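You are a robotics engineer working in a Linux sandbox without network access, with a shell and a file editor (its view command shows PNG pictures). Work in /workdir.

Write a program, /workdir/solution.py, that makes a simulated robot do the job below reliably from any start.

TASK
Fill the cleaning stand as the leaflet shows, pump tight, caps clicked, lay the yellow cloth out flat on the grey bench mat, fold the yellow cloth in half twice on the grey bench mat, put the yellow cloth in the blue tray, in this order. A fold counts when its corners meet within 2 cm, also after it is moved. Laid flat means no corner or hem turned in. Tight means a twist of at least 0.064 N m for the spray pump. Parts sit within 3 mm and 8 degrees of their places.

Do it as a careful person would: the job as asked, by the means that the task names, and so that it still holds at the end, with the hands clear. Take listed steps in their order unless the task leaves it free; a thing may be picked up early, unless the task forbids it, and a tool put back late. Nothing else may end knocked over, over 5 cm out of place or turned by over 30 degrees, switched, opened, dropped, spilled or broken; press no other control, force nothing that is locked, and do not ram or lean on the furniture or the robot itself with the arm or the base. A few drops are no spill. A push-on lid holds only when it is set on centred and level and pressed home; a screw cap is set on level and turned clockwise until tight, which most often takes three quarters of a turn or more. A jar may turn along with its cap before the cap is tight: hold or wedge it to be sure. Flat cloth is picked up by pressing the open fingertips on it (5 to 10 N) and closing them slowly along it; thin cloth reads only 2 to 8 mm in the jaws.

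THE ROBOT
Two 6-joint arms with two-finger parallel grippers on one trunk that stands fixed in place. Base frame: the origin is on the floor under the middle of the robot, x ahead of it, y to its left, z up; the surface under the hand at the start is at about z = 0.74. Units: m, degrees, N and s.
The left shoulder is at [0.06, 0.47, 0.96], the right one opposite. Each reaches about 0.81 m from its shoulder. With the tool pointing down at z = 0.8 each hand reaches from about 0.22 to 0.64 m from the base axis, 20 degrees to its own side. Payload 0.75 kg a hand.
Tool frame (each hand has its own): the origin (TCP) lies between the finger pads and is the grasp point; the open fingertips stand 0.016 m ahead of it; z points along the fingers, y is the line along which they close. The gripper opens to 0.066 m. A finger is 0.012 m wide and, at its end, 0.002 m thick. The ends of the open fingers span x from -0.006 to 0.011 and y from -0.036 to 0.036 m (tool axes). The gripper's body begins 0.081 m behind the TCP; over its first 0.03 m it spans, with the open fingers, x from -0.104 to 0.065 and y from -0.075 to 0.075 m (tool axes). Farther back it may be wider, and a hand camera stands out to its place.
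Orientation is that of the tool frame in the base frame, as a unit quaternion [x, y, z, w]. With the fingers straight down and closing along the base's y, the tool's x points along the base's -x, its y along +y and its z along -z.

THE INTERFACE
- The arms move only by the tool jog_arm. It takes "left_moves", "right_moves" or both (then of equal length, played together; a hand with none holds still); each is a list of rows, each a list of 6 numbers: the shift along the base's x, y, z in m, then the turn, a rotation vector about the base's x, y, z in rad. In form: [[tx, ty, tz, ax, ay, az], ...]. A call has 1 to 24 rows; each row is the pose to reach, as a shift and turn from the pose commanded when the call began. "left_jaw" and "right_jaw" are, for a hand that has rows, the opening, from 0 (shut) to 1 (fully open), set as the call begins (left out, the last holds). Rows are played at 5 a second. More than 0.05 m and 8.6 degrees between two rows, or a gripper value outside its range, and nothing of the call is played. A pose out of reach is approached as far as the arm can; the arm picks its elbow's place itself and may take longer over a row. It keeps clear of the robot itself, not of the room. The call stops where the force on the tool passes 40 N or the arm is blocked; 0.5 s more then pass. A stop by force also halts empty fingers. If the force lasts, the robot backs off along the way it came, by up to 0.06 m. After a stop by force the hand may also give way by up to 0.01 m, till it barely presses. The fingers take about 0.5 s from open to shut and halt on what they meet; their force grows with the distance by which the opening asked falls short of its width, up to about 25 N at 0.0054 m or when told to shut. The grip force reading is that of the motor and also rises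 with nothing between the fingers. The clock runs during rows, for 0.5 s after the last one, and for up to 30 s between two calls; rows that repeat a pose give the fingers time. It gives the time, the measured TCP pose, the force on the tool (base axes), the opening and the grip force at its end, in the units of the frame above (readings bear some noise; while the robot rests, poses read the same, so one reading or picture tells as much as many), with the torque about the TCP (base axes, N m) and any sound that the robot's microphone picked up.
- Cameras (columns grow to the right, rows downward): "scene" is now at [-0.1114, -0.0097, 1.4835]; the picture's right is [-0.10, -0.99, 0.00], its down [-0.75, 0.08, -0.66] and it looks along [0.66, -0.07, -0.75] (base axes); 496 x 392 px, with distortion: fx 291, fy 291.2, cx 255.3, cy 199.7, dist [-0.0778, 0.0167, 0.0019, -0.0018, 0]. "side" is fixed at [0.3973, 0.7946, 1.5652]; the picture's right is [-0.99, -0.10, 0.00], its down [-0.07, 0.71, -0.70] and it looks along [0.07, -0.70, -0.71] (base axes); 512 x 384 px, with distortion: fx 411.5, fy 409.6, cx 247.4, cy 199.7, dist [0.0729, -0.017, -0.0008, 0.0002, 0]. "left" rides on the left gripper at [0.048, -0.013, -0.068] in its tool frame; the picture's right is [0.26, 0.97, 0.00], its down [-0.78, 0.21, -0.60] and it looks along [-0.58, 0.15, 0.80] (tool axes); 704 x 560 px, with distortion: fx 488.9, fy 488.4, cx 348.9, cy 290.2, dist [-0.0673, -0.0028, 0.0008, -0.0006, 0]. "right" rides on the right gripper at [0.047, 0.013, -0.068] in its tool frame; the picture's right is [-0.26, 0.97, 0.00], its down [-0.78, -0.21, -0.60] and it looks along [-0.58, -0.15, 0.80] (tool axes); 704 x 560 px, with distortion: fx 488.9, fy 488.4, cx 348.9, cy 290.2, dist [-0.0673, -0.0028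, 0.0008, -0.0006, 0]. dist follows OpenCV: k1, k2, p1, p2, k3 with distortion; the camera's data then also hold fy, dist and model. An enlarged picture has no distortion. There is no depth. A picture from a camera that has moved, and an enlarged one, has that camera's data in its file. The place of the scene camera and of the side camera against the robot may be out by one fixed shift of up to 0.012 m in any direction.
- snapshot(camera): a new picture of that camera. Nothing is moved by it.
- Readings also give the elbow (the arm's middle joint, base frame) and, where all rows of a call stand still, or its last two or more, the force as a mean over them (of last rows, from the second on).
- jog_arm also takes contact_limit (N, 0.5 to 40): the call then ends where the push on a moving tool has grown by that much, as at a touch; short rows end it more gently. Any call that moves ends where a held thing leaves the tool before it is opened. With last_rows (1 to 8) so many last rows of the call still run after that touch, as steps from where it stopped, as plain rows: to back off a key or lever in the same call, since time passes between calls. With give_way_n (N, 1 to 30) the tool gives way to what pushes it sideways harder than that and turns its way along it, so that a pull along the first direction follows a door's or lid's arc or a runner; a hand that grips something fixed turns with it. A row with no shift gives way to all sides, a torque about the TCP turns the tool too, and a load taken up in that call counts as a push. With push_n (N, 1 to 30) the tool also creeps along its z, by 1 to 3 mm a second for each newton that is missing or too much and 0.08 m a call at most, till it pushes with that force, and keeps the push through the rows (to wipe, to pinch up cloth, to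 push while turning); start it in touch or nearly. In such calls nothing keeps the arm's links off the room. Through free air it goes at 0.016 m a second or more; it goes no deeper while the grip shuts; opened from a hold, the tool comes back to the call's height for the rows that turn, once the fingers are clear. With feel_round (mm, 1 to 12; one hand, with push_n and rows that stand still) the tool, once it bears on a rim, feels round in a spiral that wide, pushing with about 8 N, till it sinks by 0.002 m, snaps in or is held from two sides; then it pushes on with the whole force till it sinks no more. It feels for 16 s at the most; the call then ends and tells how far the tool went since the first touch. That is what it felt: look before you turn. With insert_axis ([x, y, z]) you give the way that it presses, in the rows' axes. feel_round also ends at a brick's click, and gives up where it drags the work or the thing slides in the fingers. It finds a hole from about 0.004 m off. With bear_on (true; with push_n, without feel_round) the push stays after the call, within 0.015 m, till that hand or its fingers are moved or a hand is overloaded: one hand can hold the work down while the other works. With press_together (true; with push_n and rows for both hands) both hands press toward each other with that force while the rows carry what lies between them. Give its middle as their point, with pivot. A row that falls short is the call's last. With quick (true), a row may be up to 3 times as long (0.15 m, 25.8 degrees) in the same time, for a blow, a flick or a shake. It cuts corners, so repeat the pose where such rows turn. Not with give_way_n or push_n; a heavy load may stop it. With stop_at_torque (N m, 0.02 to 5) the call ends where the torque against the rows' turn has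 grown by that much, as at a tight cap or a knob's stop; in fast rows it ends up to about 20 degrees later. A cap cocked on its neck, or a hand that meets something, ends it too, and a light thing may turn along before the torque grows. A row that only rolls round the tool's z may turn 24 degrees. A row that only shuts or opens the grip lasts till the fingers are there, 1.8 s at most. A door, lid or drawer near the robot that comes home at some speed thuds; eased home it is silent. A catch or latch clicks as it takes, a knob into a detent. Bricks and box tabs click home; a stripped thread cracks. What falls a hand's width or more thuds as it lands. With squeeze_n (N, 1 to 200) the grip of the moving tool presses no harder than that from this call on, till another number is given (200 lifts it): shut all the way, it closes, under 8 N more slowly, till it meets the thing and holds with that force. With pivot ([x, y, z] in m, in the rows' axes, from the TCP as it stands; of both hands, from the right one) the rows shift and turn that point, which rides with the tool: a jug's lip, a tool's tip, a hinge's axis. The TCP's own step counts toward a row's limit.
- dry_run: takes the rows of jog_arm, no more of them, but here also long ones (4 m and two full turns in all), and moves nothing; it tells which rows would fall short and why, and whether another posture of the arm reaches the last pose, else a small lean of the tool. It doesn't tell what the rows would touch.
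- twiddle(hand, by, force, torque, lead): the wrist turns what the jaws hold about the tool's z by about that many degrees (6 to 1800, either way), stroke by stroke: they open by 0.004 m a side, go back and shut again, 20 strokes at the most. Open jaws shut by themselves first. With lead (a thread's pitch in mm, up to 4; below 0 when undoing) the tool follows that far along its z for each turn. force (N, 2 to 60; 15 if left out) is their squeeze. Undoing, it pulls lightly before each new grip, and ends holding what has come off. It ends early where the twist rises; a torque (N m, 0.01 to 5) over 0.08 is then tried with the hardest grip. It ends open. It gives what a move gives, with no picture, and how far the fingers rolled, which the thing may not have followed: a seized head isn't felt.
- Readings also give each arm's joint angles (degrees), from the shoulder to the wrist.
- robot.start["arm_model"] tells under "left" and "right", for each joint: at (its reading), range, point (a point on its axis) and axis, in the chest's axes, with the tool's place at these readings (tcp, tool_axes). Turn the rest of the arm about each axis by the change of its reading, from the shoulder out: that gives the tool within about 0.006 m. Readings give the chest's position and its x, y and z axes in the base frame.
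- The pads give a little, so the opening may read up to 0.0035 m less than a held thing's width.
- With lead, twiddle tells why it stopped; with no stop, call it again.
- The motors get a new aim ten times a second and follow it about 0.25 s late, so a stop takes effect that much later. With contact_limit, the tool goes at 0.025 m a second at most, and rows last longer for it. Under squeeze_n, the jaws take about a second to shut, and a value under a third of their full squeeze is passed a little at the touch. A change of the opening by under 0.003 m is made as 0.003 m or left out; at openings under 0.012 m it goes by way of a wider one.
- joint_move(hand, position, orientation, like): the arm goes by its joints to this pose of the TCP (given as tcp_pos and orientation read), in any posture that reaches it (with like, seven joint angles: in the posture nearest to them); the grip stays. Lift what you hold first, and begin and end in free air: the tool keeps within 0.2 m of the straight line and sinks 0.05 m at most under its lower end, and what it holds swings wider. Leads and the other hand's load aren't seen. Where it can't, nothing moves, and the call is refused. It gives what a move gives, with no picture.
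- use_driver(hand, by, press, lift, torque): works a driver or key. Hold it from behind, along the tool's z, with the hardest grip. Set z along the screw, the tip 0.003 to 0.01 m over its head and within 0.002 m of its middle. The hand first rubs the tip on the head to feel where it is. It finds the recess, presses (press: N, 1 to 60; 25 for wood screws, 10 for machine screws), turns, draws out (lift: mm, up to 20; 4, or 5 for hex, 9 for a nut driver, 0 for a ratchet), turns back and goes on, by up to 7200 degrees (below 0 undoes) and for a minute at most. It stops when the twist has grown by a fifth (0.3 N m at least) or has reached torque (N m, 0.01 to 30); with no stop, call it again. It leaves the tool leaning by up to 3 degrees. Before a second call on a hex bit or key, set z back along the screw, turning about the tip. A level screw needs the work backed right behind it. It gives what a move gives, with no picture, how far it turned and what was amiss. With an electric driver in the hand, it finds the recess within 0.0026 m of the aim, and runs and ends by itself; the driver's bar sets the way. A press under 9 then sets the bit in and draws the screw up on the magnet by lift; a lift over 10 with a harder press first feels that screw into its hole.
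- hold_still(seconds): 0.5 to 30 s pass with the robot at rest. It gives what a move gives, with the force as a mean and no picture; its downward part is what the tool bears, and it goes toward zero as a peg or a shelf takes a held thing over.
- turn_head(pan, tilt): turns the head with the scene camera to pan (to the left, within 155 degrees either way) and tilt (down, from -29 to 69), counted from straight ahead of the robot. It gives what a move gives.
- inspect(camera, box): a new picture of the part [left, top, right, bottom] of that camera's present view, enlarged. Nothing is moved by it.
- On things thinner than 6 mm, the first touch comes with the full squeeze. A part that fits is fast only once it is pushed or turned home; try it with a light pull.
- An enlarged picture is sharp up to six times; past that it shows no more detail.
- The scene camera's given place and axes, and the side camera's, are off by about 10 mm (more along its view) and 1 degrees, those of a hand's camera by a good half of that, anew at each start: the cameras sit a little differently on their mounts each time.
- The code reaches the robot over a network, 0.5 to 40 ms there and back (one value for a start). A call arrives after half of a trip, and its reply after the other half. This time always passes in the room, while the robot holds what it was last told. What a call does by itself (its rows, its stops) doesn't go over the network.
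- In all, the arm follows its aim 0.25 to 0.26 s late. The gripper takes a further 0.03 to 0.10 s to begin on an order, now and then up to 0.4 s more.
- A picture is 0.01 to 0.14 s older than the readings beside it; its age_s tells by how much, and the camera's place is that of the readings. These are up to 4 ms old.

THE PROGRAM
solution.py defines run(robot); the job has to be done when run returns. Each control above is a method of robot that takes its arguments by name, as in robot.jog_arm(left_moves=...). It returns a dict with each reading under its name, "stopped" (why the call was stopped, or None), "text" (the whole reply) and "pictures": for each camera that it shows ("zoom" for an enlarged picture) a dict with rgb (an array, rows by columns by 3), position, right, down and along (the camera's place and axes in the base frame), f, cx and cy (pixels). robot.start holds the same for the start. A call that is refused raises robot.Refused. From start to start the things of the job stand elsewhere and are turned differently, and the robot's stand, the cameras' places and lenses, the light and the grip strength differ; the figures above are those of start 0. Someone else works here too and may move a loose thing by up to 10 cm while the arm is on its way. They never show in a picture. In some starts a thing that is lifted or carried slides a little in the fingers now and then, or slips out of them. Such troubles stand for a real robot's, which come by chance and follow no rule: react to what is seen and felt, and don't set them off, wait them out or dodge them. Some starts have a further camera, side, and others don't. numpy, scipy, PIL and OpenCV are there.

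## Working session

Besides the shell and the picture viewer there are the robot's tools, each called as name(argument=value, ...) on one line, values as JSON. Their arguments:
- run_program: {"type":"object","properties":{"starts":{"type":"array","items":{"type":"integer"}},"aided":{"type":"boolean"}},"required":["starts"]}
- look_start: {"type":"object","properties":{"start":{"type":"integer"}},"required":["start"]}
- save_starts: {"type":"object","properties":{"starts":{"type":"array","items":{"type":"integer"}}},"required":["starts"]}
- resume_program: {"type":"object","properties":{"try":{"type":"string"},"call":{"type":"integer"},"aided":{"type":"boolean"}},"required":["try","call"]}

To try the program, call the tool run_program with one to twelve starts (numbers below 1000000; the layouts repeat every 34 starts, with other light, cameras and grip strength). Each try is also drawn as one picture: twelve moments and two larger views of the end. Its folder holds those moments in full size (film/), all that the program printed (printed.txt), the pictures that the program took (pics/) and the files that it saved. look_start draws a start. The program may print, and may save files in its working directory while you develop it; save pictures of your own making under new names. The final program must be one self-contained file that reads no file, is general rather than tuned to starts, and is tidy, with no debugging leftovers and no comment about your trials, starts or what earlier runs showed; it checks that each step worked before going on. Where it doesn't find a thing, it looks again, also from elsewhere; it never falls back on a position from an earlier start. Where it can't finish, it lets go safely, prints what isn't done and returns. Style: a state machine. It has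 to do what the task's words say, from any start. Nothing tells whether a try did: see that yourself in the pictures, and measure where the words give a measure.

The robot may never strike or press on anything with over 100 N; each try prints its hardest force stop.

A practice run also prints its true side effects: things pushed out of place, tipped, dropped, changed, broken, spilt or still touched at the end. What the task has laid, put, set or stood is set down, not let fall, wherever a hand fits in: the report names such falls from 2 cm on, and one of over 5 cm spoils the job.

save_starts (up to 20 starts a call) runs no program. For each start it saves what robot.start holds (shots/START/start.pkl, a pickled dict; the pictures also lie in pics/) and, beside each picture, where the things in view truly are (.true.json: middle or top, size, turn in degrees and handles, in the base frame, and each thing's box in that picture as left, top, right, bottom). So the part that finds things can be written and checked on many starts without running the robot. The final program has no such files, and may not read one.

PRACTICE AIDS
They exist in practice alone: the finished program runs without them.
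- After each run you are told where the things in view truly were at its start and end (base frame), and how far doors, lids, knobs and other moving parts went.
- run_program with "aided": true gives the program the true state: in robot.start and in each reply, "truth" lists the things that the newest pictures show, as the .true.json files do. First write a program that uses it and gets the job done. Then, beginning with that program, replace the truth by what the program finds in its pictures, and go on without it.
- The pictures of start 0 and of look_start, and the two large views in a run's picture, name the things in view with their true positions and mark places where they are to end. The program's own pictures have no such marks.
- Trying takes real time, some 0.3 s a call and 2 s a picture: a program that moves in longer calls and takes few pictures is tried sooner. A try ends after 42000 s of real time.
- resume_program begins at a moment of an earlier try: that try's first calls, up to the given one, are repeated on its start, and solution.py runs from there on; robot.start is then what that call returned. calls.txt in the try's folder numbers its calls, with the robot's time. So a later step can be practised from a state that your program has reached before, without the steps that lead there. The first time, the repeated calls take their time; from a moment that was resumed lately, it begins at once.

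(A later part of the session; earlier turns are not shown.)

```bash
cd /workdir/dev; sed -n 1,290p ../parts/p85_cloth.py
```

```text
# ---------------------------------------------------------------- holding the cloth

TIP = Pose(FINGERTIP, np.eye(3))
PEEK = Pose([0.028, 0, -0.09], np.eye(3))
# How far a hand with the cloth in it may lean outward from its shoulder and sideways, the least first.
LEANS = sorted(itertools.product(np.arange(-24, 77, 4) * DEG, np.arange(-32, 33, 8) * DEG),
               key=lambda lean: np.hypot(lean[0], 1.5 * lean[1]))
SIDE = {"left": 1, "right": -1}
AHEAD, LEFT = np.eye(3)[:2]
LEAST_GAP, GOOD_GAP = 0.036, 0.06  # between the two arms


def cheapest(planner, options):
    """The plan, without its cost, for the best of the options; the planner raises Trouble where it finds none."""
    plans = []
    for option in options:
        with suppress(Trouble):
            plans.append(planner(*option))
    if not plans:
        raise Trouble("the cloth is out of reach")
    return min(plans, key=lambda plan: plan[0])[1:]


def gap_between(points, others):
    return min(cKDTree(points).query(others, distance_upper_bound=GOOD_GAP)[0].min(), GOOD_GAP)


def patch(corner, first, second):
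    """Points all over the parallelogram that two sides span from a corner."""
    shares = np.linspace(0, 1, 16)
    return (corner + shares[:, None, None] * first + shares[:, None] * second).reshape(-1, 3)


class Pinch:
    """A hold on a hem: one fingertip starts just outside it, the other one a bite inside."""

    def __init__(self, hem, inward, bite, layers=1):
        self.inward, self.bite, self.layers, self.opening = inward, bite, layers, bite + 0.008
        self.spot = at_height(hem + inward * (bite - self.opening / 2), TABLE)
        self.tool, self.yaw, self.pinned = None, 0.0, None
        self.flap, self.beside = bite, 0.0

    def tool_at(self, yaw, tilt):
        """The tool with its open fingertips on the table, the outer one lower by the cloth's thickness."""
        R = tool_down(yaw, tilt)
        R = turn(np.cross(self.closing(R), UP) * (self.layers * LAYER - 0.001) / self.opening) @ R
        return Pose(at_height(self.spot - R @ FINGERTIP, TABLE + fingertip_drop(R, self.opening)), R)

    def closing(self, R):
        """The way from the outer finger to the inner one."""
        return R[:, 1] * np.sign(R[:, 1] @ self.inward)

    def shift(self, shift):
        self.spot, self.tool = self.spot + at_height(shift, 0), self.tool.shifted(at_height(shift, 0))


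class Holder(Mover):
    """Takes hold of the cloth, carries it and lets it go."""

    def __init__(self, bench):
        super().__init__(bench)
        self.holding = []

    def look(self, layers=1):
        """The cloth's whole outline, with the hands out of the way."""
        self.park()
        rough = Outline(self.cell.view("scene"))
        view = self.cell.view("scene", rough.points, 0.04)
        self.bench.mark_cloth([view])
        return Outline(view, layers)

    def tip(self, hand):
        return self.cell.arms[hand].pose * TIP

    def arms_gap(self, poses, width):
        """How far the arms keep from each other, truly or as the robot reckons it from its readings."""
        if len(poses) < 2:
            return np.inf
        read = {hand: forward(hand, inverse(hand, poses[hand]) - self.cell.calibration.offsets(hand)) for hand in HANDS}
        return min(gap_between(*(arm_skin(hand, both[hand], width) for hand in HANDS)) for both in (poses, read))

    def closing_room(self, tool, opening):
        """How far the line along which the fingertips close keeps from the things."""
        return self.bench.room(tool.world(FINGERTIP + np.outer(np.linspace(-0.5, 0.5, 9) * opening, LEFT)), ["cloth"]).min()

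    def ways_to(self, hand, pinch, most_skew, end):
        """Costs, yaws and tool poses for a pinch, the plainest first; end is a place and a turn for the wrist to get to."""
        ways = [(abs(tilt) + abs(skew) * 45 / max(most_skew, 45), bearing(pinch.inward) + (skew + flip) * DEG, tilt * DEG)
                for skew in range(-most_skew, most_skew + 1, 15) for flip in (-90, 90) for tilt in range(-30, 46, 5)]
        for cost, yaw, tilt in sorted(ways):
            tool = pinch.tool_at(yaw, tilt)
            if (all(within_reach(hand, pose, 20 * DEG) for pose in (tool, tool * PEEK))
                    and self.closing_room(tool, pinch.opening) > 0.012):
                first = inverse(hand, tool)[5]
                last = inverse(hand, Pose(end[0], tool_down(yaw + end[1])))[5] if end else first
                if not end or abs(last) < 150 * DEG and abs(last - first) < np.pi:
                    room = self.bench.arm_room(hand, tool, pinch.opening, ["cloth"])
                    if room > 0.001 and self.bench.arm_room(hand, tool * PEEK, JAW_SPAN, ["cloth"]) > 0.008:
                        yield cost + posture_cost(hand, tool) + abs(last) / DEG / 10 + 15 * (room < 0.005), yaw, tool

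    def plan_pinches(self, pinches, most_skew, ends=None):
        """Give the pinches the best tool poses that go together; returns what they cost."""
        ways = [[(*way, arm_skin(hand, way[2], pinch.opening)) for way in itertools.islice(
            self.ways_to(hand, pinch, most_skew, ends and ends[hand]), 8 if len(pinches) == 1 else 60)]
            for hand, pinch in pinches.items()]
        best = np.inf, None
        for choice in sorted(itertools.product(*ways), key=lambda choice: sum(way[0] for way in choice)):
            cost = sum(way[0] for way in choice)
            if cost < best[0] and (len(choice) == 1 or gap_between(choice[0][3], choice[1][3]) > LEAST_GAP):
                gap = min(self.arms_gap({hand: way[2] * back for hand, way in zip(pinches, choice)}, width)
                          for back, width in ((UNTURNED, 0.045), (PEEK, JAW_SPAN)))
                cost += 1.5 * max(GOOD_GAP - gap, 0) / MM
                best = (cost, choice) if gap > LEAST_GAP and cost < best[0] else best
        if not best[1]:
            raise Trouble("the cloth is out of reach")
        for pinch, way in zip(pinches.values(), best[1]):
            pinch.yaw, pinch.tool = way[1:3]
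        return best[0]

    def held_at(self, hand, tip, R):
        """The tool with its fingertips there that leans least from R, within reach and clear of the things."""
        outward = unit(at_height(tip - SHOULDER[hand], 0))
        for out, aside in LEANS:
            pose = Pose(tip, turn(np.cross(outward, UP) * out + outward * aside) @ R) * TIP.inverse()
            roll, pitch = inverse(hand, pose)[3:5]
            if (within_reach(hand, pose, 22 * DEG) and abs(roll) < 70 * DEG and 23 * DEG < pitch < 116 * DEG
                    and self.bench.arm_room(hand, pose, 0.025, ["cloth"]) > 0.003):
                return pose
        raise Trouble(f"the {hand} hand cannot hold the cloth where it has to")

    def shifted_hold(self, hand, shift):
        """The tool with its fingertips shifted from where they are, or as near to that as the arm gets."""
        tip = self.tip(hand).shifted(shift)
        try:
            return self.held_at(hand, tip.p, tip.R)
        except Trouble:
            return pulled_in(hand, tip * TIP.inverse())

    def posed(self, pinches, tips, turning=0.0, upright=True):
        """Tool poses that have the pinched spots at these places, turned by that much; two hands lean apart."""
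        middle = np.mean(list(tips.values()), 0)
        for apart in (12, 24, 36) if upright else (0, 8, 16):
            poses = {hand: self.held_at(hand, tips[hand], turn(np.cross(unit(middle - tips[hand]), UP) * apart * DEG)
                                        @ rot_z(turning) @ (tool_down(pinch.yaw) if upright else pinch.tool.R))
                     for hand, pinch in pinches.items()}
            if self.arms_gap(poses, 0.02) > LEAST_GAP:
                return poses
        raise Trouble("the hands would come too near each other")

    def sweep(self, waypoints, step=0.03):
        """Lead the fingertips straight from one set of tool poses to the next, and check that they keep the cloth."""
        if not waypoints:
            return
        arms = self.cell.arms
        paths = {hand: [arms[hand].pose] for hand in waypoints[0]}
        for poses in waypoints:
            legs = {hand: (path[-1] * TIP, poses[hand] * TIP) for hand, path in paths.items()}
            shares = max((eased(start.offset_to(end), step) for start, end in legs.values()), key=len)
            for hand, (start, end) in legs.items():
                paths[hand] += [start.toward(end, share) * TIP.inverse() for share in shares]
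        self.cell.follow({hand: path[1:] for hand, path in paths.items()})
        note("  swept", [(hand, (arms[hand].pose.p - path[-1].p) * 1e3, arms[hand].width) for hand, path in paths.items()])
        if any(arms[hand].width < 0.0008 for hand in self.holding):
            raise Trouble("the cloth has slipped out of the fingers")

    def peek(self, pinches):
        """Go above the pinches with open fingers; returns the outline that each hand's camera sees."""
        self.park(set(HANDS) - set(pinches))
        self.travel({hand: pinch.tool * PEEK for hand, pinch in pinches.items()}, JAW_SPAN)
        return {hand: Outline(self.cell.view(hand), pinch.layers) for hand, pinch in pinches.items()}

    def take(self, pinches):
        """Press the open fingertips on the cloth, close them along it and lift it a little."""
        cell, arms = self.cell, self.cell.arms
        if min(self.closing_room(pinch.tool, pinch.opening) for pinch in pinches.values()) < 0.008:
            raise Trouble("the fingers would catch more than the cloth")
        above = {z: {hand: pinch.tool.shifted(UP * z * MM) for hand, pinch in pinches.items()} for z in (70, 35, 20, 1)}
        cell.move_both(above[70], 0.03, {hand: pinch.opening for hand, pinch in pinches.items()}, squeeze_n=200)
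        self.sweep([above[20]], 0.02)
        self.sweep([above[1]], 0.008)
        self.press_down(pinches)
        for hand, pinch in pinches.items():
            pinch.pinned = self.tip(hand).p + pinch.closing(arms[hand].pose.R) * arms[hand].width / 2
        self.holding = list(pinches)
        self.close_slowly(pinches)
        note("  pinched", [(hand, (arms[hand].pose.p - pinches[hand].tool.p) * 1e3, arms[hand].width) for hand in pinches])
        self.sweep([above[35]], 0.015)
        for hand in pinches:
            if not arms[hand].anchored:
                cell.anchor(hand, arms[hand].pose.shifted(UP * 0.015))
        probe("taken")

    def press_down(self, pinches):
        """Push harder, a few newtons at a time, till the fingertips are down and sink no more."""
        arms, pressing = self.cell.arms, list(pinches)
        for _ in range(4):
            before = {hand: arms[hand].pose.p[2] for hand in pressing}
            self.cell.play({hand: [arms[hand].aim + arms[hand].pushing(-UP * 4)] for hand in pressing})
            note("  press", [(hand, (arms[hand].pose.p - pinches[hand].tool.p) * 1e3, arms[hand].force) for hand in pressing])
            pressing = [hand for hand in pressing if arms[hand].force[2] < 12
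                        and not before[hand] - 0.0015 < arms[hand].pose.p[2] < pinches[hand].tool.p[2] + 0.002]
            if not pressing:
                break

    def close_slowly(self, pinches):
        for share in (0.65, 0.3, 0):
            self.cell.grip({hand: pinch.opening * share for hand, pinch in pinches.items()}, 1 if share else 2)

    def let_go(self, outward=np.zeros(3)):
        """Open the fingers, ease them off the held hem that way, and open them wide before they rise."""
        hands, self.holding = self.holding, []
        for wider, shift in ((0.024, outward * 0.006 + UP * 0.014), (0.022, UP * 0.055)):
            self.cell.grip({hand: self.cell.arms[hand].width + wider for hand in hands}, 2, squeeze_n=200)
            self.sweep([{hand: self.shifted_hold(hand, shift) for hand in hands}], 0.02)

    def put_down(self):
        """Lower whatever is held of the cloth, and let go of it."""
        hands, self.holding = [hand for hand in self.holding if self.cell.arms[hand].width > 0.0008], []
        if hands:
            self.sweep([{hand: self.shifted_hold(hand, UP * (TABLE + 0.03 - self.tip(hand).p[2])) for hand in hands}])
            self.holding = hands
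            self.let_go()


# ---------------------------------------------------------------- spreading the cloth

BITE, BESIDE = 0.035, 0.016
HANGING, HALF_HEM = CLOTH_SIDE - BITE, 0.13
# The way of a single held corner, from the work place: high enough for the cloth to hang free, then down to its near left.
TRAIL = np.array([[0.15, 0, 0.42], [0.24, -0.12, 0.4], [0.18, -0.05, 0.27], [0.035, 0.125, 0.014]])


def turning_to_square(left, right):
    """How far two corners have to be turned to lie side by side."""
    return wrap(np.pi / 2 - bearing(left.place - right.place))


def laying_line(start, end, hanging):
    """Distances along the table and heights through which a hanging cloth is laid down taut, with a drag at first."""
    slack = max(start - end - hanging - 0.02, 0)
    return [(start, hanging + 0.002), (start - 0.028, hanging - 0.01), (start - slack - 0.06, hanging - 0.04),
            (end + 0.06, 0.06), (end, 0.014)]


class Spreader(Holder):
    """Gets the cloth flat by hanging it from two corners, or by drawing one corner out."""

    def __init__(self, bench):
        super().__init__(bench)
        self.chance = np.random.default_rng(0)
        self.area_when_hung, self.last_held, self.setbacks = 0.0, [], 0

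    def near_edge(self):
        """How near to the robot the cloth may lie on the mat."""
        return max(self.bench.mat_point(0.008, 0)[0], PLATFORM_EDGE[0] + 0.085)

    def crowding(self, points):
        """How much the things crowd a cloth that covers these points."""
        return sum(max(0, 1 - thing.distance(points + UP * 0.01).min() / 0.04) ** 2 for thing in self.bench.others())

    def work_place(self):
        """The middle of the near hem, for a cloth that lies clear of the things and near to both hands."""
        square = patch(-LEFT * CLOTH_SIDE / 2, AHEAD * CLOTH_SIDE, LEFT * CLOTH_SIDE)
        near, tray = self.near_edge(), self.bench.things["tray"].pose.p
        places = [np.array([near + x, tray[1] + y, TABLE]) for x in (0, 0.01) for y in np.arange(0.24, 0.42, 0.005)]
        return min(places, key=lambda place: self.crowding(square + place) + abs(place[1]) - place[0])

    def choices(self, outline, place, stuck):
        """The corners and pairs of corners by which to take the cloth, each with its worth."""
        def trust(corner):
            spent = self.setbacks and any(length(at_height(corner.place - spot, 0)) < 0.07 for spot in self.last_held)
            return (0.1 + 0.9 * corner.quality) * (0.35 if spent else 1)

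        options = [(0.001, (Corner(outline.points, outline.shown, index),)) for index in range(0, len(outline.points), 20)]
        for corner in outline.corners:
            pull = at_height(place + LEFT * 0.13 - corner.place, 0)
            gain = ramp(length(pull), 0.03, 0.1) * (1 - 0.5 * unit(pull) @ corner.inward) / 1.5
            options.append((trust(corner) * (1 + corner.sharpness if stuck else 0.25 * gain + 0.02), (corner,)))
        for pair in itertools.permutations(outline.corners, 2):
            if 0.12 < length(pair[0].place - pair[1].place) < 0.33:
                run = min(outline.run_between(*pair), outline.run_between(*pair[::-1]))
                ease = 1 - 0.15 * abs(turning_to_square(*pair)) - (pair[0].place[0] + pair[1].place[0]) / 2 + place[0]
                options.append((trust(pair[0]) * trust(pair[1]) * ease * (0.1 + np.exp(-((run - CLOTH_SIDE) / 0.07) ** 2)), pair))
        return options

    def open_up(self, outline, boldness):
        """Do the likeliest thing to get the cloth flat; with more boldness, unlikelier things get their turn.

        Corners by which the cloth has hung in vain are trusted less; a cloth that stays small is stuck in itself.
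        """
```

```bash
cd /workdir/dev; sed -n 291,570p ../parts/p85_cloth.py
```

```text
        self.setbacks = self.setbacks + 1 if outline.area < 1.06 * self.area_when_hung else 0
        stuck = self.setbacks > 0 and outline.area / CLOTH_SIDE ** 2 < (0.62 if self.setbacks < 3 else 0.88)
        self.area_when_hung = 0.0
        place = self.work_place()
        options = [(worth * np.exp(boldness * self.chance.normal()), corners)
                   for worth, corners in self.choices(outline, place, stuck)]
        for worth, corners in sorted(options, key=lambda option: -option[0]):
            try:
                pinches, waypoints = (self.plan_hang(place, *corners) if len(corners) == 2 else
                                      cheapest(self.plan_drag, [(hand, place, *corners, stuck) for hand in HANDS]))
            except Trouble:
                continue
            note("  ACTION", worth, [(c.place[:2], c.quality) for c in corners], "stuck", stuck)
            for (hand, near), corner in zip(self.peek(pinches).items(), corners):
                tip = corner.place + corner.inward * 0.006
                seen = near.height_on_ray(outline.view.pose.p, tip)
                if seen is None:
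                    raise Trouble("the cloth is not where it was")
                pinches[hand].shift(seen - tip)
            self.take(pinches)
            self.sweep(waypoints)
            if len(corners) == 2:
                self.lay_out(pinches, place, turning_to_square(*corners))
                self.area_when_hung = outline.area * (len(self.holding) == 2)
            self.last_held = [self.tip(hand).p - AHEAD * BITE for hand in self.holding]
            self.let_go(-AHEAD)
            return
        raise Trouble("no corner of the cloth is within reach")

    def plan_drag(self, hand, place, corner, stuck):
        """One hand draws a corner to the near left of the work place; a stuck cloth is hung and turned on the way."""
        goal, far = place + TRAIL[-1], place + TRAIL[1] if stuck else corner.place
        turning = wrap(bearing(far - goal) - bearing(corner.inward))
        turning = wrap(2 * turning + np.pi) / 2 if stuck else np.clip(turning, -70 * DEG, 70 * DEG)
        pinches = {hand: Pinch(corner.place, corner.inward, self.chance.uniform(0.02, 0.03) if stuck else 0.044)}
        cost, spot = self.plan_pinches(pinches, 15 if stuck else 90, {hand: (goal, turning)}), pinches[hand].spot
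        if stuck:
            stations = zip([(spot + place + TRAIL[0]) / 2, *(place + TRAIL)], (0, 0.5, 1, 1, 1))
        else:
            rise = 0.03 + 0.12 * ramp(unit(goal - spot) @ corner.inward, 0, 0.7)
            stations = [(spot + (goal - spot) * share + UP * z, share) for share, z in ((0.2, rise), (0.6, rise), (1, 0))]
        return cost, pinches, [self.posed(pinches, {hand: tip}, turning * share) for tip, share in stations]

    def plan_hang(self, place, *pair):
        """Both hands lift a corner each, and bring them side by side over the work place."""
        turning, along = turning_to_square(*pair), unit(pair[0].place - pair[1].place)
        if abs(turning) > 125 * DEG:
            raise Trouble("the arms would cross")
        pinches = {}
        for hand, corner in zip(HANDS, pair):
            hem = corner.edges[np.argmax(corner.edges @ along * -SIDE[hand])]
            inward = np.cross(hem, UP) * np.sign(np.cross(hem, UP) @ corner.inward)
            pinches[hand] = Pinch(corner.place + (corner.inward @ hem) * hem * BESIDE * 1.4, inward, BITE)
        self.plan_pinches(pinches, 90, {hand: (place + LEFT * SIDE[hand] * 0.135, turning) for hand in HANDS})
        start, gap = (pinches["left"].spot + pinches["right"].spot) / 2, length(pinches["left"].spot - pinches["right"].spot)
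        waypoints = []
        for share, z in ((0, 0.12), (0.3, 0.2), (0.65, 0.27), (1, HANGING + 0.055)):
            middle, half = start + (place + AHEAD * 0.15 - start) * share + UP * z, (gap + (0.19 - gap) * share) / 2
            tips = {hand: middle + rot_z(turning * share) @ along * SIDE[hand] * half for hand in HANDS}
            waypoints.append(self.posed(pinches, tips, turning * share))
        self.plan_lay(pinches, place, HALF_HEM, turning)
        return pinches, waypoints

    def level_with(self, pinches, place, half, turning, ahead, z):
        """Tool poses for a hem that hangs square to the work place."""
        return self.posed(pinches, {hand: place + [ahead, SIDE[hand] * half, z] for hand in HANDS}, turning)

    def plan_lay(self, pinches, place, half, turning):
        """The way on which the hanging cloth is laid down toward the robot, from as far ahead as there is room."""
        hem = np.outer(np.linspace(-1, 1, 16) * CLOTH_SIDE / 2, LEFT) + place + UP * 0.01
        for ahead in np.arange(0.36, 0.265, -0.01):
            if self.bench.room(hem + AHEAD * ahead, ["cloth", "tray"]).min() > 0.008:
                spots = [(ahead, HANGING + 0.03)] + laying_line(ahead, min(BITE, ahead - 0.28), HANGING)
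                try:
                    return [self.level_with(pinches, place, half, turning, *spot) for spot in spots]
                except Trouble:
                    continue
        raise Trouble("there is no room to lay the cloth out")

    def half_gap(self):
        return length(self.tip("left").p - self.tip("right").p) / 2

    def pull_taut(self, pinches, place, turning):
        """Take the hands apart till the cloth holds them back; returns whether it did within one side's length."""
        lags = []
        for half in np.arange(0.103, CLOTH_SIDE / 2 + 0.005, 0.007):
            self.sweep([self.level_with(pinches, place, half, turning, 0.15, HANGING + 0.055)])
            lags.append(half - self.half_gap())
            note("  stretch", half * 2e3, self.half_gap() * 2e3)
            if lags[-1] > min(min(lags) + 0.003, 0.006):
                return True
        return False

    def lay_out(self, pinches, place, turning):
        """Pull the held hem taut and lay the cloth down; corners that prove to be opposite are not laid side by side."""
        taut = self.pull_taut(pinches, place, turning)
        probe("hang")
        if not taut:
            self.cell.grip({"left": 0.04}, 2)
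            self.holding = ["right"]
            self.park(["left"])
            self.sweep([self.posed({"right": pinches["right"]}, {"right": tip}, turning) for tip in place + TRAIL])
            return
        try:
            waypoints = self.plan_lay(pinches, place, self.half_gap() - 0.001, turning)
        except Trouble:
            waypoints = self.plan_lay(pinches, place, HALF_HEM, turning)
        note("  lay from", (waypoints[0]["left"] * TIP).p[0] - place[0])
        self.sweep(waypoints[:1], 0.025)
        self.cell.grip(dict.fromkeys(HANDS, 0), 3)
        self.sweep(waypoints[1:], 0.015)
        probe("laid")


# ---------------------------------------------------------------- folding the cloth and putting it away

FLAP_LOSS = {1: 0.002, 2: 0.004}  # by how much the hem lands short of where it was pinched, for so many layers
# The second fold takes more length from the outer layer than from the inner one. The first fold is made a little askew,
# with its upper layer that far ahead and aside, so that both ends of the strip share the difference.
LEAD, LEAD_ASIDE = 0.007, 0.004
# How far off the lying side may be at each sighting, and the stations after it: how far short of the goal, and above it.
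LANDING = ((0.07, [(0.125, 0.09)]), (0.025, [(0.08, 0.05), (0.05, 0.02), (0.028, 0.005)]), (0.014, [(0.012, 0), (0, 0)]))
STACK_BITE = 0.052


def folding_way(ends, layers):
    """The way in which the held side goes to meet these ends: to the right for the first fold, ahead for the second."""
    return np.cross(UP, unit(ends[1] - ends[0])) * (-1 if layers == 1 else 1)


class Folder(Spreader):
    """Folds the flat cloth corner to corner, and lays the folded cloth in the tray."""

    def __init__(self, bench):
        super().__init__(bench)
        self.open_sides = [-LEFT, AHEAD]

    def near_pinches(self, quad, layers, ends=None):
        """Pinches for both hands by the corners of the quad's near side."""
        along = unit(quad[1] - quad[0])
        pinches = {hand: Pinch(corner + along * SIDE[hand] * BESIDE, np.cross(UP, along), BITE, layers)
                   for hand, corner in zip(HANDS, quad)}
        self.plan_pinches(pinches, 15, ends)
        return pinches

    def strip_places(self):
        """The corners of strips that the first fold may leave, pointing ahead, the handiest first."""
        places, near = [], self.near_edge()
        for y, skew in itertools.product(np.arange(-0.15, 0.05, 0.01), np.arange(-24, 1, 6) * DEG):
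            ahead, left = heading(skew) * CLOTH_SIDE, heading(skew + np.pi / 2) * CLOTH_SIDE / 2
            corner = np.array([near + left[0] / 2, y, TABLE]) - left / 2
            cost = self.crowding(patch(corner - 0.25 * left, ahead, 1.3 * left)) + 4 * abs(y + 0.06) + 0.8 * abs(skew)
            places.append((cost, corner + np.array([left, 0 * left, ahead, ahead + left])))
        return [quad for _, quad in sorted(places, key=lambda place: place[0])]

    def half_lay(self, pinches, ends, turning):
        """The way on which a hanging cloth is laid down sideways to its middle, beginning with its hem at these ends."""
        along, half = unit(ends[1] - ends[0]), length(pinches["left"].spot - pinches["right"].spot) / 2
        line = ((-0.045, HANGING + 0.045), (-0.045, HANGING + 0.002), (-0.017, HANGING - 0.01), (0.045, HANGING - 0.04),
                (0.15, 0.118))
        return [self.posed(pinches, {hand: ends.mean(0) + np.cross(UP, along) * back + UP * z - along * SIDE[hand] * half * 0.99
                                     for hand in HANDS}, turning) for back, z in line]

    def plan_first_fold(self, quad):
        """Pinches on the near hem, the way on which the far half is then laid down sideways, and where it ends."""
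        for strip in self.strip_places()[:16]:
            ends, along = strip[1:3], unit(strip[2] - strip[1])
            turning = wrap(bearing(along) - bearing(quad[1] - quad[0]))
            with suppress(Trouble):
                self.plan_second_fold(strip)
                pinches = self.near_pinches(quad, 1, {hand: (end, turning) for hand, end in zip(HANDS, ends)})
                spots = np.array([pinch.spot for pinch in pinches.values()])
                half, above = (spots[0] - spots[1]) / 2, ends.mean(0) - np.cross(UP, along) * 0.045
                rise = [spots.mean(0) + AHEAD * x + UP * z for x, z in ((0.04, 0.13), (0.11, HANGING + 0.03))]
                stations = [(middle, 0) for middle in rise] + [
                    (at_height(rise[1] + (above - rise[1]) * share, TABLE + HANGING + 0.045), share) for share in (1 / 3, 2 / 3)]
                waypoints = [self.posed(pinches, {hand: middle + rot_z(turning * share) @ half * SIDE[hand] * 0.99
                                                  for hand in HANDS}, turning * share) for middle, share in stations]
                return pinches, waypoints + self.half_lay(pinches, ends, turning), ends
        raise Trouble("there is no room to fold the cloth")

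    def plan_second_fold(self, quad):
        """Pinches on the strip's near end, the way on which they draw it nearer, and where its far end then is."""
        pinches = self.near_pinches(quad, 2)
        spots, ahead = np.mean([pinch.spot for pinch in pinches.values()], 0), unit(quad[2:].mean(0) - quad[:2].mean(0))
        shift = ahead * min(0.01, self.near_edge() + 0.01 - spots[0])
        landed, lifted = (self.posed(pinches, {hand: pinch.spot + shift + ahead * x + UP * z for hand, pinch in pinches.items()},
                                     upright=False) for x, z in ((0.18, 0.02), (0, 0.12)))
        return pinches, [lifted], quad[[3, 2]] + shift - ahead * 0.075

    def sight_corner(self, outline, pinch, place, inward):
        """The corner that a pinch belongs to, as the hand's camera sees it; the pinch is moved along with it."""
        (seen,), hems = square_corners([outline], place[None], [inward], 0.025, 0.05)
        note("  corner", hems, (seen - place) * 1e3)
        if hems < 2:
            raise Trouble("the cloth is not where it was")
        pinch.shift(seen - place)
        return seen

    def sight_ends(self, ends, reach, layers):
        """Where the ends of the side that lies on the table are, as far as the cameras see them."""
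        along, way, outlines = unit(ends[1] - ends[0]), folding_way(ends, layers), []
        for view in [self.cell.view("scene", ends, 0.08)] + [self.cell.view(hand) for hand in HANDS]:
            with suppress(Trouble):
                outlines.append(Outline(view, layers))
        seen, hems = square_corners(outlines, ends, [unit(along * side - way) for side in (1, -1)], reach, 0.04)
        note("  ends", hems, (seen - ends)[:, :2] * 1e3)
        probe("ends", seen)
        return seen

    def take_corners(self, quad, pinches):
        """Take the near side, and note how far from its corners each hand holds it; returns the side's length."""
        along, inward = unit(quad[1] - quad[0]), pinches["left"].inward
        corners = [self.sight_corner(near, pinches[hand], corner, unit(inward + along * SIDE[hand]))
                   for (hand, near), corner in zip(self.peek(pinches).items(), quad)]
        probe("corners", corners)
        self.take(pinches)
        for pinch, corner in zip(pinches.values(), corners):
            pinch.flap, pinch.beside = (pinch.pinned - corner) @ inward, (pinch.pinned - corner) @ along
        note("  flaps", {h: (p.flap * 1e3, p.beside * 1e3, self.cell.arms[h].width * 1e3) for h, p in pinches.items()})
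        return length(corners[1] - corners[0])

    def short_of(self, pinches, ends, back, rise):
        """Tool poses that far short of those from which the held corners drop onto the ends, and that much higher."""
        layers, along = pinches["left"].layers, unit(ends[1] - ends[0])
        way, tips = folding_way(ends, layers), {}
        for (hand, pinch), end in zip(pinches.items(), ends):
            lead = (along * LEAD + way * SIDE[hand] * LEAD_ASIDE) * (layers == 1)
            tip = end + lead + along * pinch.beside - way * (pinch.flap - FLAP_LOSS[layers] + back)
            tips[hand] = at_height(tip, TABLE + 0.021 + 2 * layers * LAYER + rise)
        turning = wrap(bearing(np.cross(UP, along)) - bearing(pinches["left"].inward))
        return self.posed(pinches, tips, turning, upright=layers == 1)

    def fold(self, quad, pinches, waypoints, ends):
        """Take the near side along the waypoints, then draw it over the lying half till the corners meet."""
        layers = pinches["left"].layers
        note("  FOLD", layers, ends)
        width = self.take_corners(quad, pinches)
        self.sweep(waypoints[:-4], 0.025)
        self.sweep(waypoints[-4:], 0.015)
        for reach, stations in LANDING:
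            ends = self.sight_ends(ends, reach, layers)
            if layers == 2:
                ends[0] = ends[1] + unit(ends[0] - ends[1]) * width
            self.sweep([self.short_of(pinches, ends, *station) for station in stations], 0.013)
        probe("folded", (pinches, ends))
        self.open_sides[layers - 1] = folding_way(ends, layers)
        self.let_go(self.open_sides[layers - 1])
        probe("released")

    def stow(self, outline):
        """Lift the folded cloth by its four corners and lay it down along the tray's diagonal."""
        quad, tray = outline.quad(), self.bench.things["tray"].pose
        corner = quad[(quad @ sum(self.open_sides)).argmax()]
        inward, diagonal = unit(quad.mean(0) - corner), 2 * length(quad.mean(0) - corner)
        way = max((tray.R @ heading(angle * DEG) for angle in range(45, 360, 90)), key=lambda way: -way @ inward)
        turning = wrap(bearing(-way) - bearing(inward))
        pinch = Pinch(corner, inward, STACK_BITE, 4)
        pinches, hanging = {"right": pinch}, diagonal - STACK_BITE
        self.plan_pinches(pinches, 15, {"right": (tray.p, turning)})
        waypoints = [self.posed(pinches, {"right": pinch.spot + inward * 0.03 + UP * (hanging + 0.05)})]
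        line = [(0.125, hanging + 0.04)] + laying_line(0.125, STACK_BITE - 0.01 - diagonal / 2, hanging)
        waypoints += [self.posed(pinches, {"right": tray.p - way * back + UP * (z + 0.016)}, turning) for back, z in line]
        self.sight_corner(self.peek(pinches)["right"], pinch, corner, inward)
        self.take(pinches)
        self.sweep(waypoints[:1], 0.015)
        probe("stack up")
        self.sweep(waypoints[1:2], 0.02)
        self.sweep(waypoints[2:], 0.012)
        probe("stack down")
        self.let_go(way)
        probe("released")
        self.open_sides = [rot_z(turning) @ side for side in self.open_sides]
```

```bash
cd /workdir/dev; cat t_ev.py; cat t_view.py; python3 t_ev.py 017 2>&1 | cut -c1-200 | head -90
```

```text
"""fold geometry from events.pkl: t_ev.py RUN.."""
import sys,glob,pickle
from dv import *
np.set_printoptions(precision=0,suppress=True,linewidth=240)
def events(d):
    try: f=open(d+'/events.pkl','rb')
    except OSError: return []
    E=[]
    while True:
        try: E.append(pickle.load(f))
        except EOFError: return E
def folds(run):
    for d in sorted(glob.glob(f'/workdir/runs/{run}_start*')):
        cur=None
        for e in events(d):
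            if e['tag']=='corners': cur=dict(dir=d.split('/')[-1],corners=e,ends=[],layers=e['folds'])
            elif cur is not None:
                if e['tag']=='ends': cur['ends'].append(e)
                else: cur[e['tag']]=e
                if e['tag']=='judge':
                    if 'folded' in cur: yield cur
                    cur=None
def spread(C): return length((C[:,None]-C[None])[...,:2]).max()*1e3
if __name__=='__main__':
  FF=[r for run in sys.argv[1:] for r in folds(run)]
  for r in FF:
    if r['layers']!=1: continue
    c0,cf,cj=r['corners']['C'],r['folded']['C'],r['judge']['C']; seen=r['corners']['data']
    H=[int(length((c0-c)[:,:2]).argmin()) for c in seen]; rest=[i for i in range(4) if i not in H]; Ly=[rest[int(length(c0[rest]-c0[i]).argmin())] for i in H]
    bias=seen-c0[H]; bias[:,2]=0; ends=r['folded']['ends']; al=unit(ends[1]-ends[0]); way=np.cross(al,UP); F=np.array([al,way])*1e3
    f=lambda v:(v@F.T).ravel(); T=np.array([r['folded']['tips'][h][0] for h in HANDS]); fl=np.array([r['folded']['flap'][h] for h in HANDS])*1e3
    rel=(cj[H]-T+bias)@F.T; rel[:,0]+=fl[:,1]; rel[:,1]-=fl[:,0]
    st=''.join('HS'[int(r['taken']['C'][i][2]-r['taken']['tips'][h][0][2]>0.012)] for h,i in zip(HANDS,H))
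    print(r['dir'][9:],r['judge']['n'],st,'F1 top-ly',f(cj[H]-cj[Ly]),'d',length((cj[H]-cj[Ly])[:,:2])*1e3,'sighterr',f(ends-r['ends'][-1]['C'][Ly]-bias),'lymv',f(r['ends'][-1]['C'][Ly]-r['ends'][0]['C'][Ly]),f(cf[Ly]-r['ends'][-1]['C'][Ly]),f(cj[Ly]-cf[Ly]),'c-tip',rel.ravel(),'flap',fl[:,0],'z',cj[H,2]*1e3-740)
  for r in FF:
    if r['layers']!=2: continue
    c0,cf,cj=r['corners']['C'],r['folded']['C'],r['judge']['C']; seen=r['corners']['data'][1]
    o=np.argsort(length((c0-seen)[:,:2])); O,I=sorted(o[:2],key=lambda i:c0[i,2]); B,T=sorted(o[2:],key=lambda i:c0[i,2])
    ends=r['folded']['ends']; al=unit(ends[1]-ends[0]); way=np.cross(UP,al); F=np.array([way,al])*1e3; f=lambda v:F@v
    bias=f(seen)-np.array([min(f(c0[O])[0],f(c0[I])[0]),max(f(c0[O])[1],f(c0[I])[1])]); cl=r['ends'][-1]['C']
    serr=f(ends[1])-bias-np.maximum(f(cl[B]),f(cl[T])); tip=r['folded']['tips']['right'][0]; fl=np.array(r['folded']['flap']['right'])*1e3
    print(r['dir'][9:],r['judge']['n'],'F2 I-O0',f(c0[I]-c0[O]),'T-B0',f(c0[T]-c0[B]),'w',np.array(list(r['taken']['w'].values()))*1e3,'bias',bias,'sighterr',serr,'Bmv',f(cl[B]-r['ends'][0]['C'][B]),f(cf[B]-cl[B]),f(cj[B]-cf[B]),'after-B: T',f(cj[T]-cj[B]),'I',f(cj[I]-cj[B]),'O',f(cj[O]-cj[B]),'I,O-tip-flap',f(cj[I]-tip)+bias-[fl[0],-fl[1]],f(cj[O]-tip)+bias-[fl[0],-fl[1]],'max %.0f'%spread(cj))
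"""outlines on pictures: t_view.py RUN_start:n[:layers] ..."""
import sys
from dv import *
ims=[];lab=[];Rs={}
for a in sys.argv[1:]:
    p=a.split(':'); d=p[0].replace('_','_start'); R=Rs[d]=Rs.get(d) or Run(d); n=int(p[1]); v=masked(R,n); im=bgr(v)
    try:
        m=cloth_mask(v); cs=cv2.findContours(m.astype(np.uint8),cv2.RETR_EXTERNAL,cv2.CHAIN_APPROX_NONE)[0]; cv2.drawContours(im,cs,-1,(0,0,255),1)
    except Trouble: pass
    cv2.drawContours(im,cv2.findContours(v.hidden.astype(np.uint8),cv2.RETR_EXTERNAL,cv2.CHAIN_APPROX_NONE)[0],-1,(255,128,0),1)
    ims.append(im); lab.append(a)
k=min(len(ims),3); cv2.imwrite('/tmp/m.png',mont(ims,k,500,lab))
102 347 HS F1 top-ly [12.  7.  7. -8.] d [13. 11.] sighterr [ 2.  4.  1. -0.] lymv [ 0. -2.  1.  3.] [0. 0. 0. 0.] [-0.  1.  0.  0.] c-tip [ 1. -2. -0. -6.] flap [34. 35.] z [ 9. 11.]
192 477 HH F1 top-ly [13.  4.  3. -7.] d [14.  8.] sighterr [ 3. -0.  1. -5.] lymv [0. 0. 0. 0.] [0. 0. 0. 0.] [-0. -1.  0.  0.] c-tip [ 2. -2. -4. -0.] flap [36. 36.] z [14.  8.]
78 430 HS F1 top-ly [12. 10.  7. -1.] d [16.  7.] sighterr [-1. -0.  2.  0.] lymv [-0. -1.  0.  0.] [ 0.  0. -1.  1.] [0. 0. 0. 0.] c-tip [ 6.  6. -3.  2.] flap [35. 36.] z [15. 12.]
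80 315 HH F1 top-ly [22. 14. 29. -1.] d [27. 29.] sighterr [ 2. 19. 23. 29.] lymv [ 1. -1.  3.  3.] [ 0.  0. -2. 10.] [ 0.  0. -0. -1.] c-tip [  5. -10.  -1. -17.] flap [35. 36.] z [28. 40.]
83 342 HH F1 top-ly [ 7.  3.  3. -3.] d [8. 4.] sighterr [-0.  3.  0. -0.] lymv [0. 0. 0. 0.] [0. 0. 0. 0.] [0. 0. 0. 0.] c-tip [-0. -5. -4. -2.] flap [35. 35.] z [9. 9.]
102 381 F2 I-O0 [12.  6.] T-B0 [ 7. -8.] w [7. 4.] bias [ 5. -2.] sighterr [ 4. -7.] Bmv [-1.  0.] [18. -0.] [0. 0.] after-B: T [10. -7.] I [-6. -4.] O [-16. -13.] I,O-tip-flap [-2.  4.] [-13.  -5.] m
192 514 F2 I-O0 [13.  2.] T-B0 [ 2. -7.] w [7. 5.] bias [ 4. -1.] sighterr [  3. -18.] Bmv [-2.  1.] [ 9. -4.] [0. 0.] after-B: T [ 5. -7.] I [  6. -11.] O [ -3. -17.] I,O-tip-flap [2. 3.] [-7. -3.] m
78 464 F2 I-O0 [12. 10.] T-B0 [ 7. -2.] w [8. 3.] bias [-1.  2.] sighterr [  1. -15.] Bmv [0. 0.] [-1.  1.] [-1.  0.] after-B: T [ 9. -1.] I [ 17. -15.] O [ 10. -21.] I,O-tip-flap [2. 0.] [-5. -5.] ma
83 395 F2 I-O0 [8. 2.] T-B0 [ 3. -3.] w [11.  4.] bias [-2.  0.] sighterr [  2. -13.] Bmv [0. 0.] [4. 1.] [0. 0.] after-B: T [ 4. -2.] I [  7. -15.] O [-19. -23.] I,O-tip-flap [ 1. -2.] [-25. -10.] ma
```

```bash
cd /workdir/dev; cat > t_f2v.py <<'EOF'
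"""fold-2 landing pictures with truth: t_f2v.py RUN start [k]"""
from t_ev import *
run,s=sys.argv[1:3]; lay=int(sys.argv[3]) if len(sys.argv)>3 else 2; which=int(sys.argv[4]) if len(sys.argv)>4 else 0
r=[r for r in folds(run) if r['dir'].endswith('start'+s) and r['layers']==lay][which]; R=Run(r['dir']); ims=[];lab=[]
seen=r['corners']['data']; c0=r['corners']['C']
bias=at_height(np.mean([c-c0[length((c0-c)[:,:2]).argmin()] for c in (seen if lay==1 else seen[1:])],0),0)*0
for e in r['ends']:
    for n in range(e['n']-2,e['n']+1):
        v=masked(R,n); im=bgr(v,g=0.8)
        try: m=cloth_mask(v); cv2.drawContours(im,cv2.findContours(m.astype(np.uint8),cv2.RETR_EXTERNAL,cv2.CHAIN_APPROX_NONE)[0],-1,(0,0,255),1)
        except Trouble: pass
        for p in e['C']: cv2.circle(im,tuple(np.clip(v.project(p[None])[0],-999,1999).astype(int)),3,(255,0,0),-1)
        for p in e['data']: cv2.circle(im,tuple(np.clip(v.project(p[None])[0],-999,1999).astype(int)),4,(0,255,0),1)
        ims.append(im); lab.append('%d %s'%(n,v.camera))
cv2.imwrite('/tmp/m.png',mont(ims,3,560,lab))
EOF
python3 t_f2v.py 017 78
```

```text
(no output)
```

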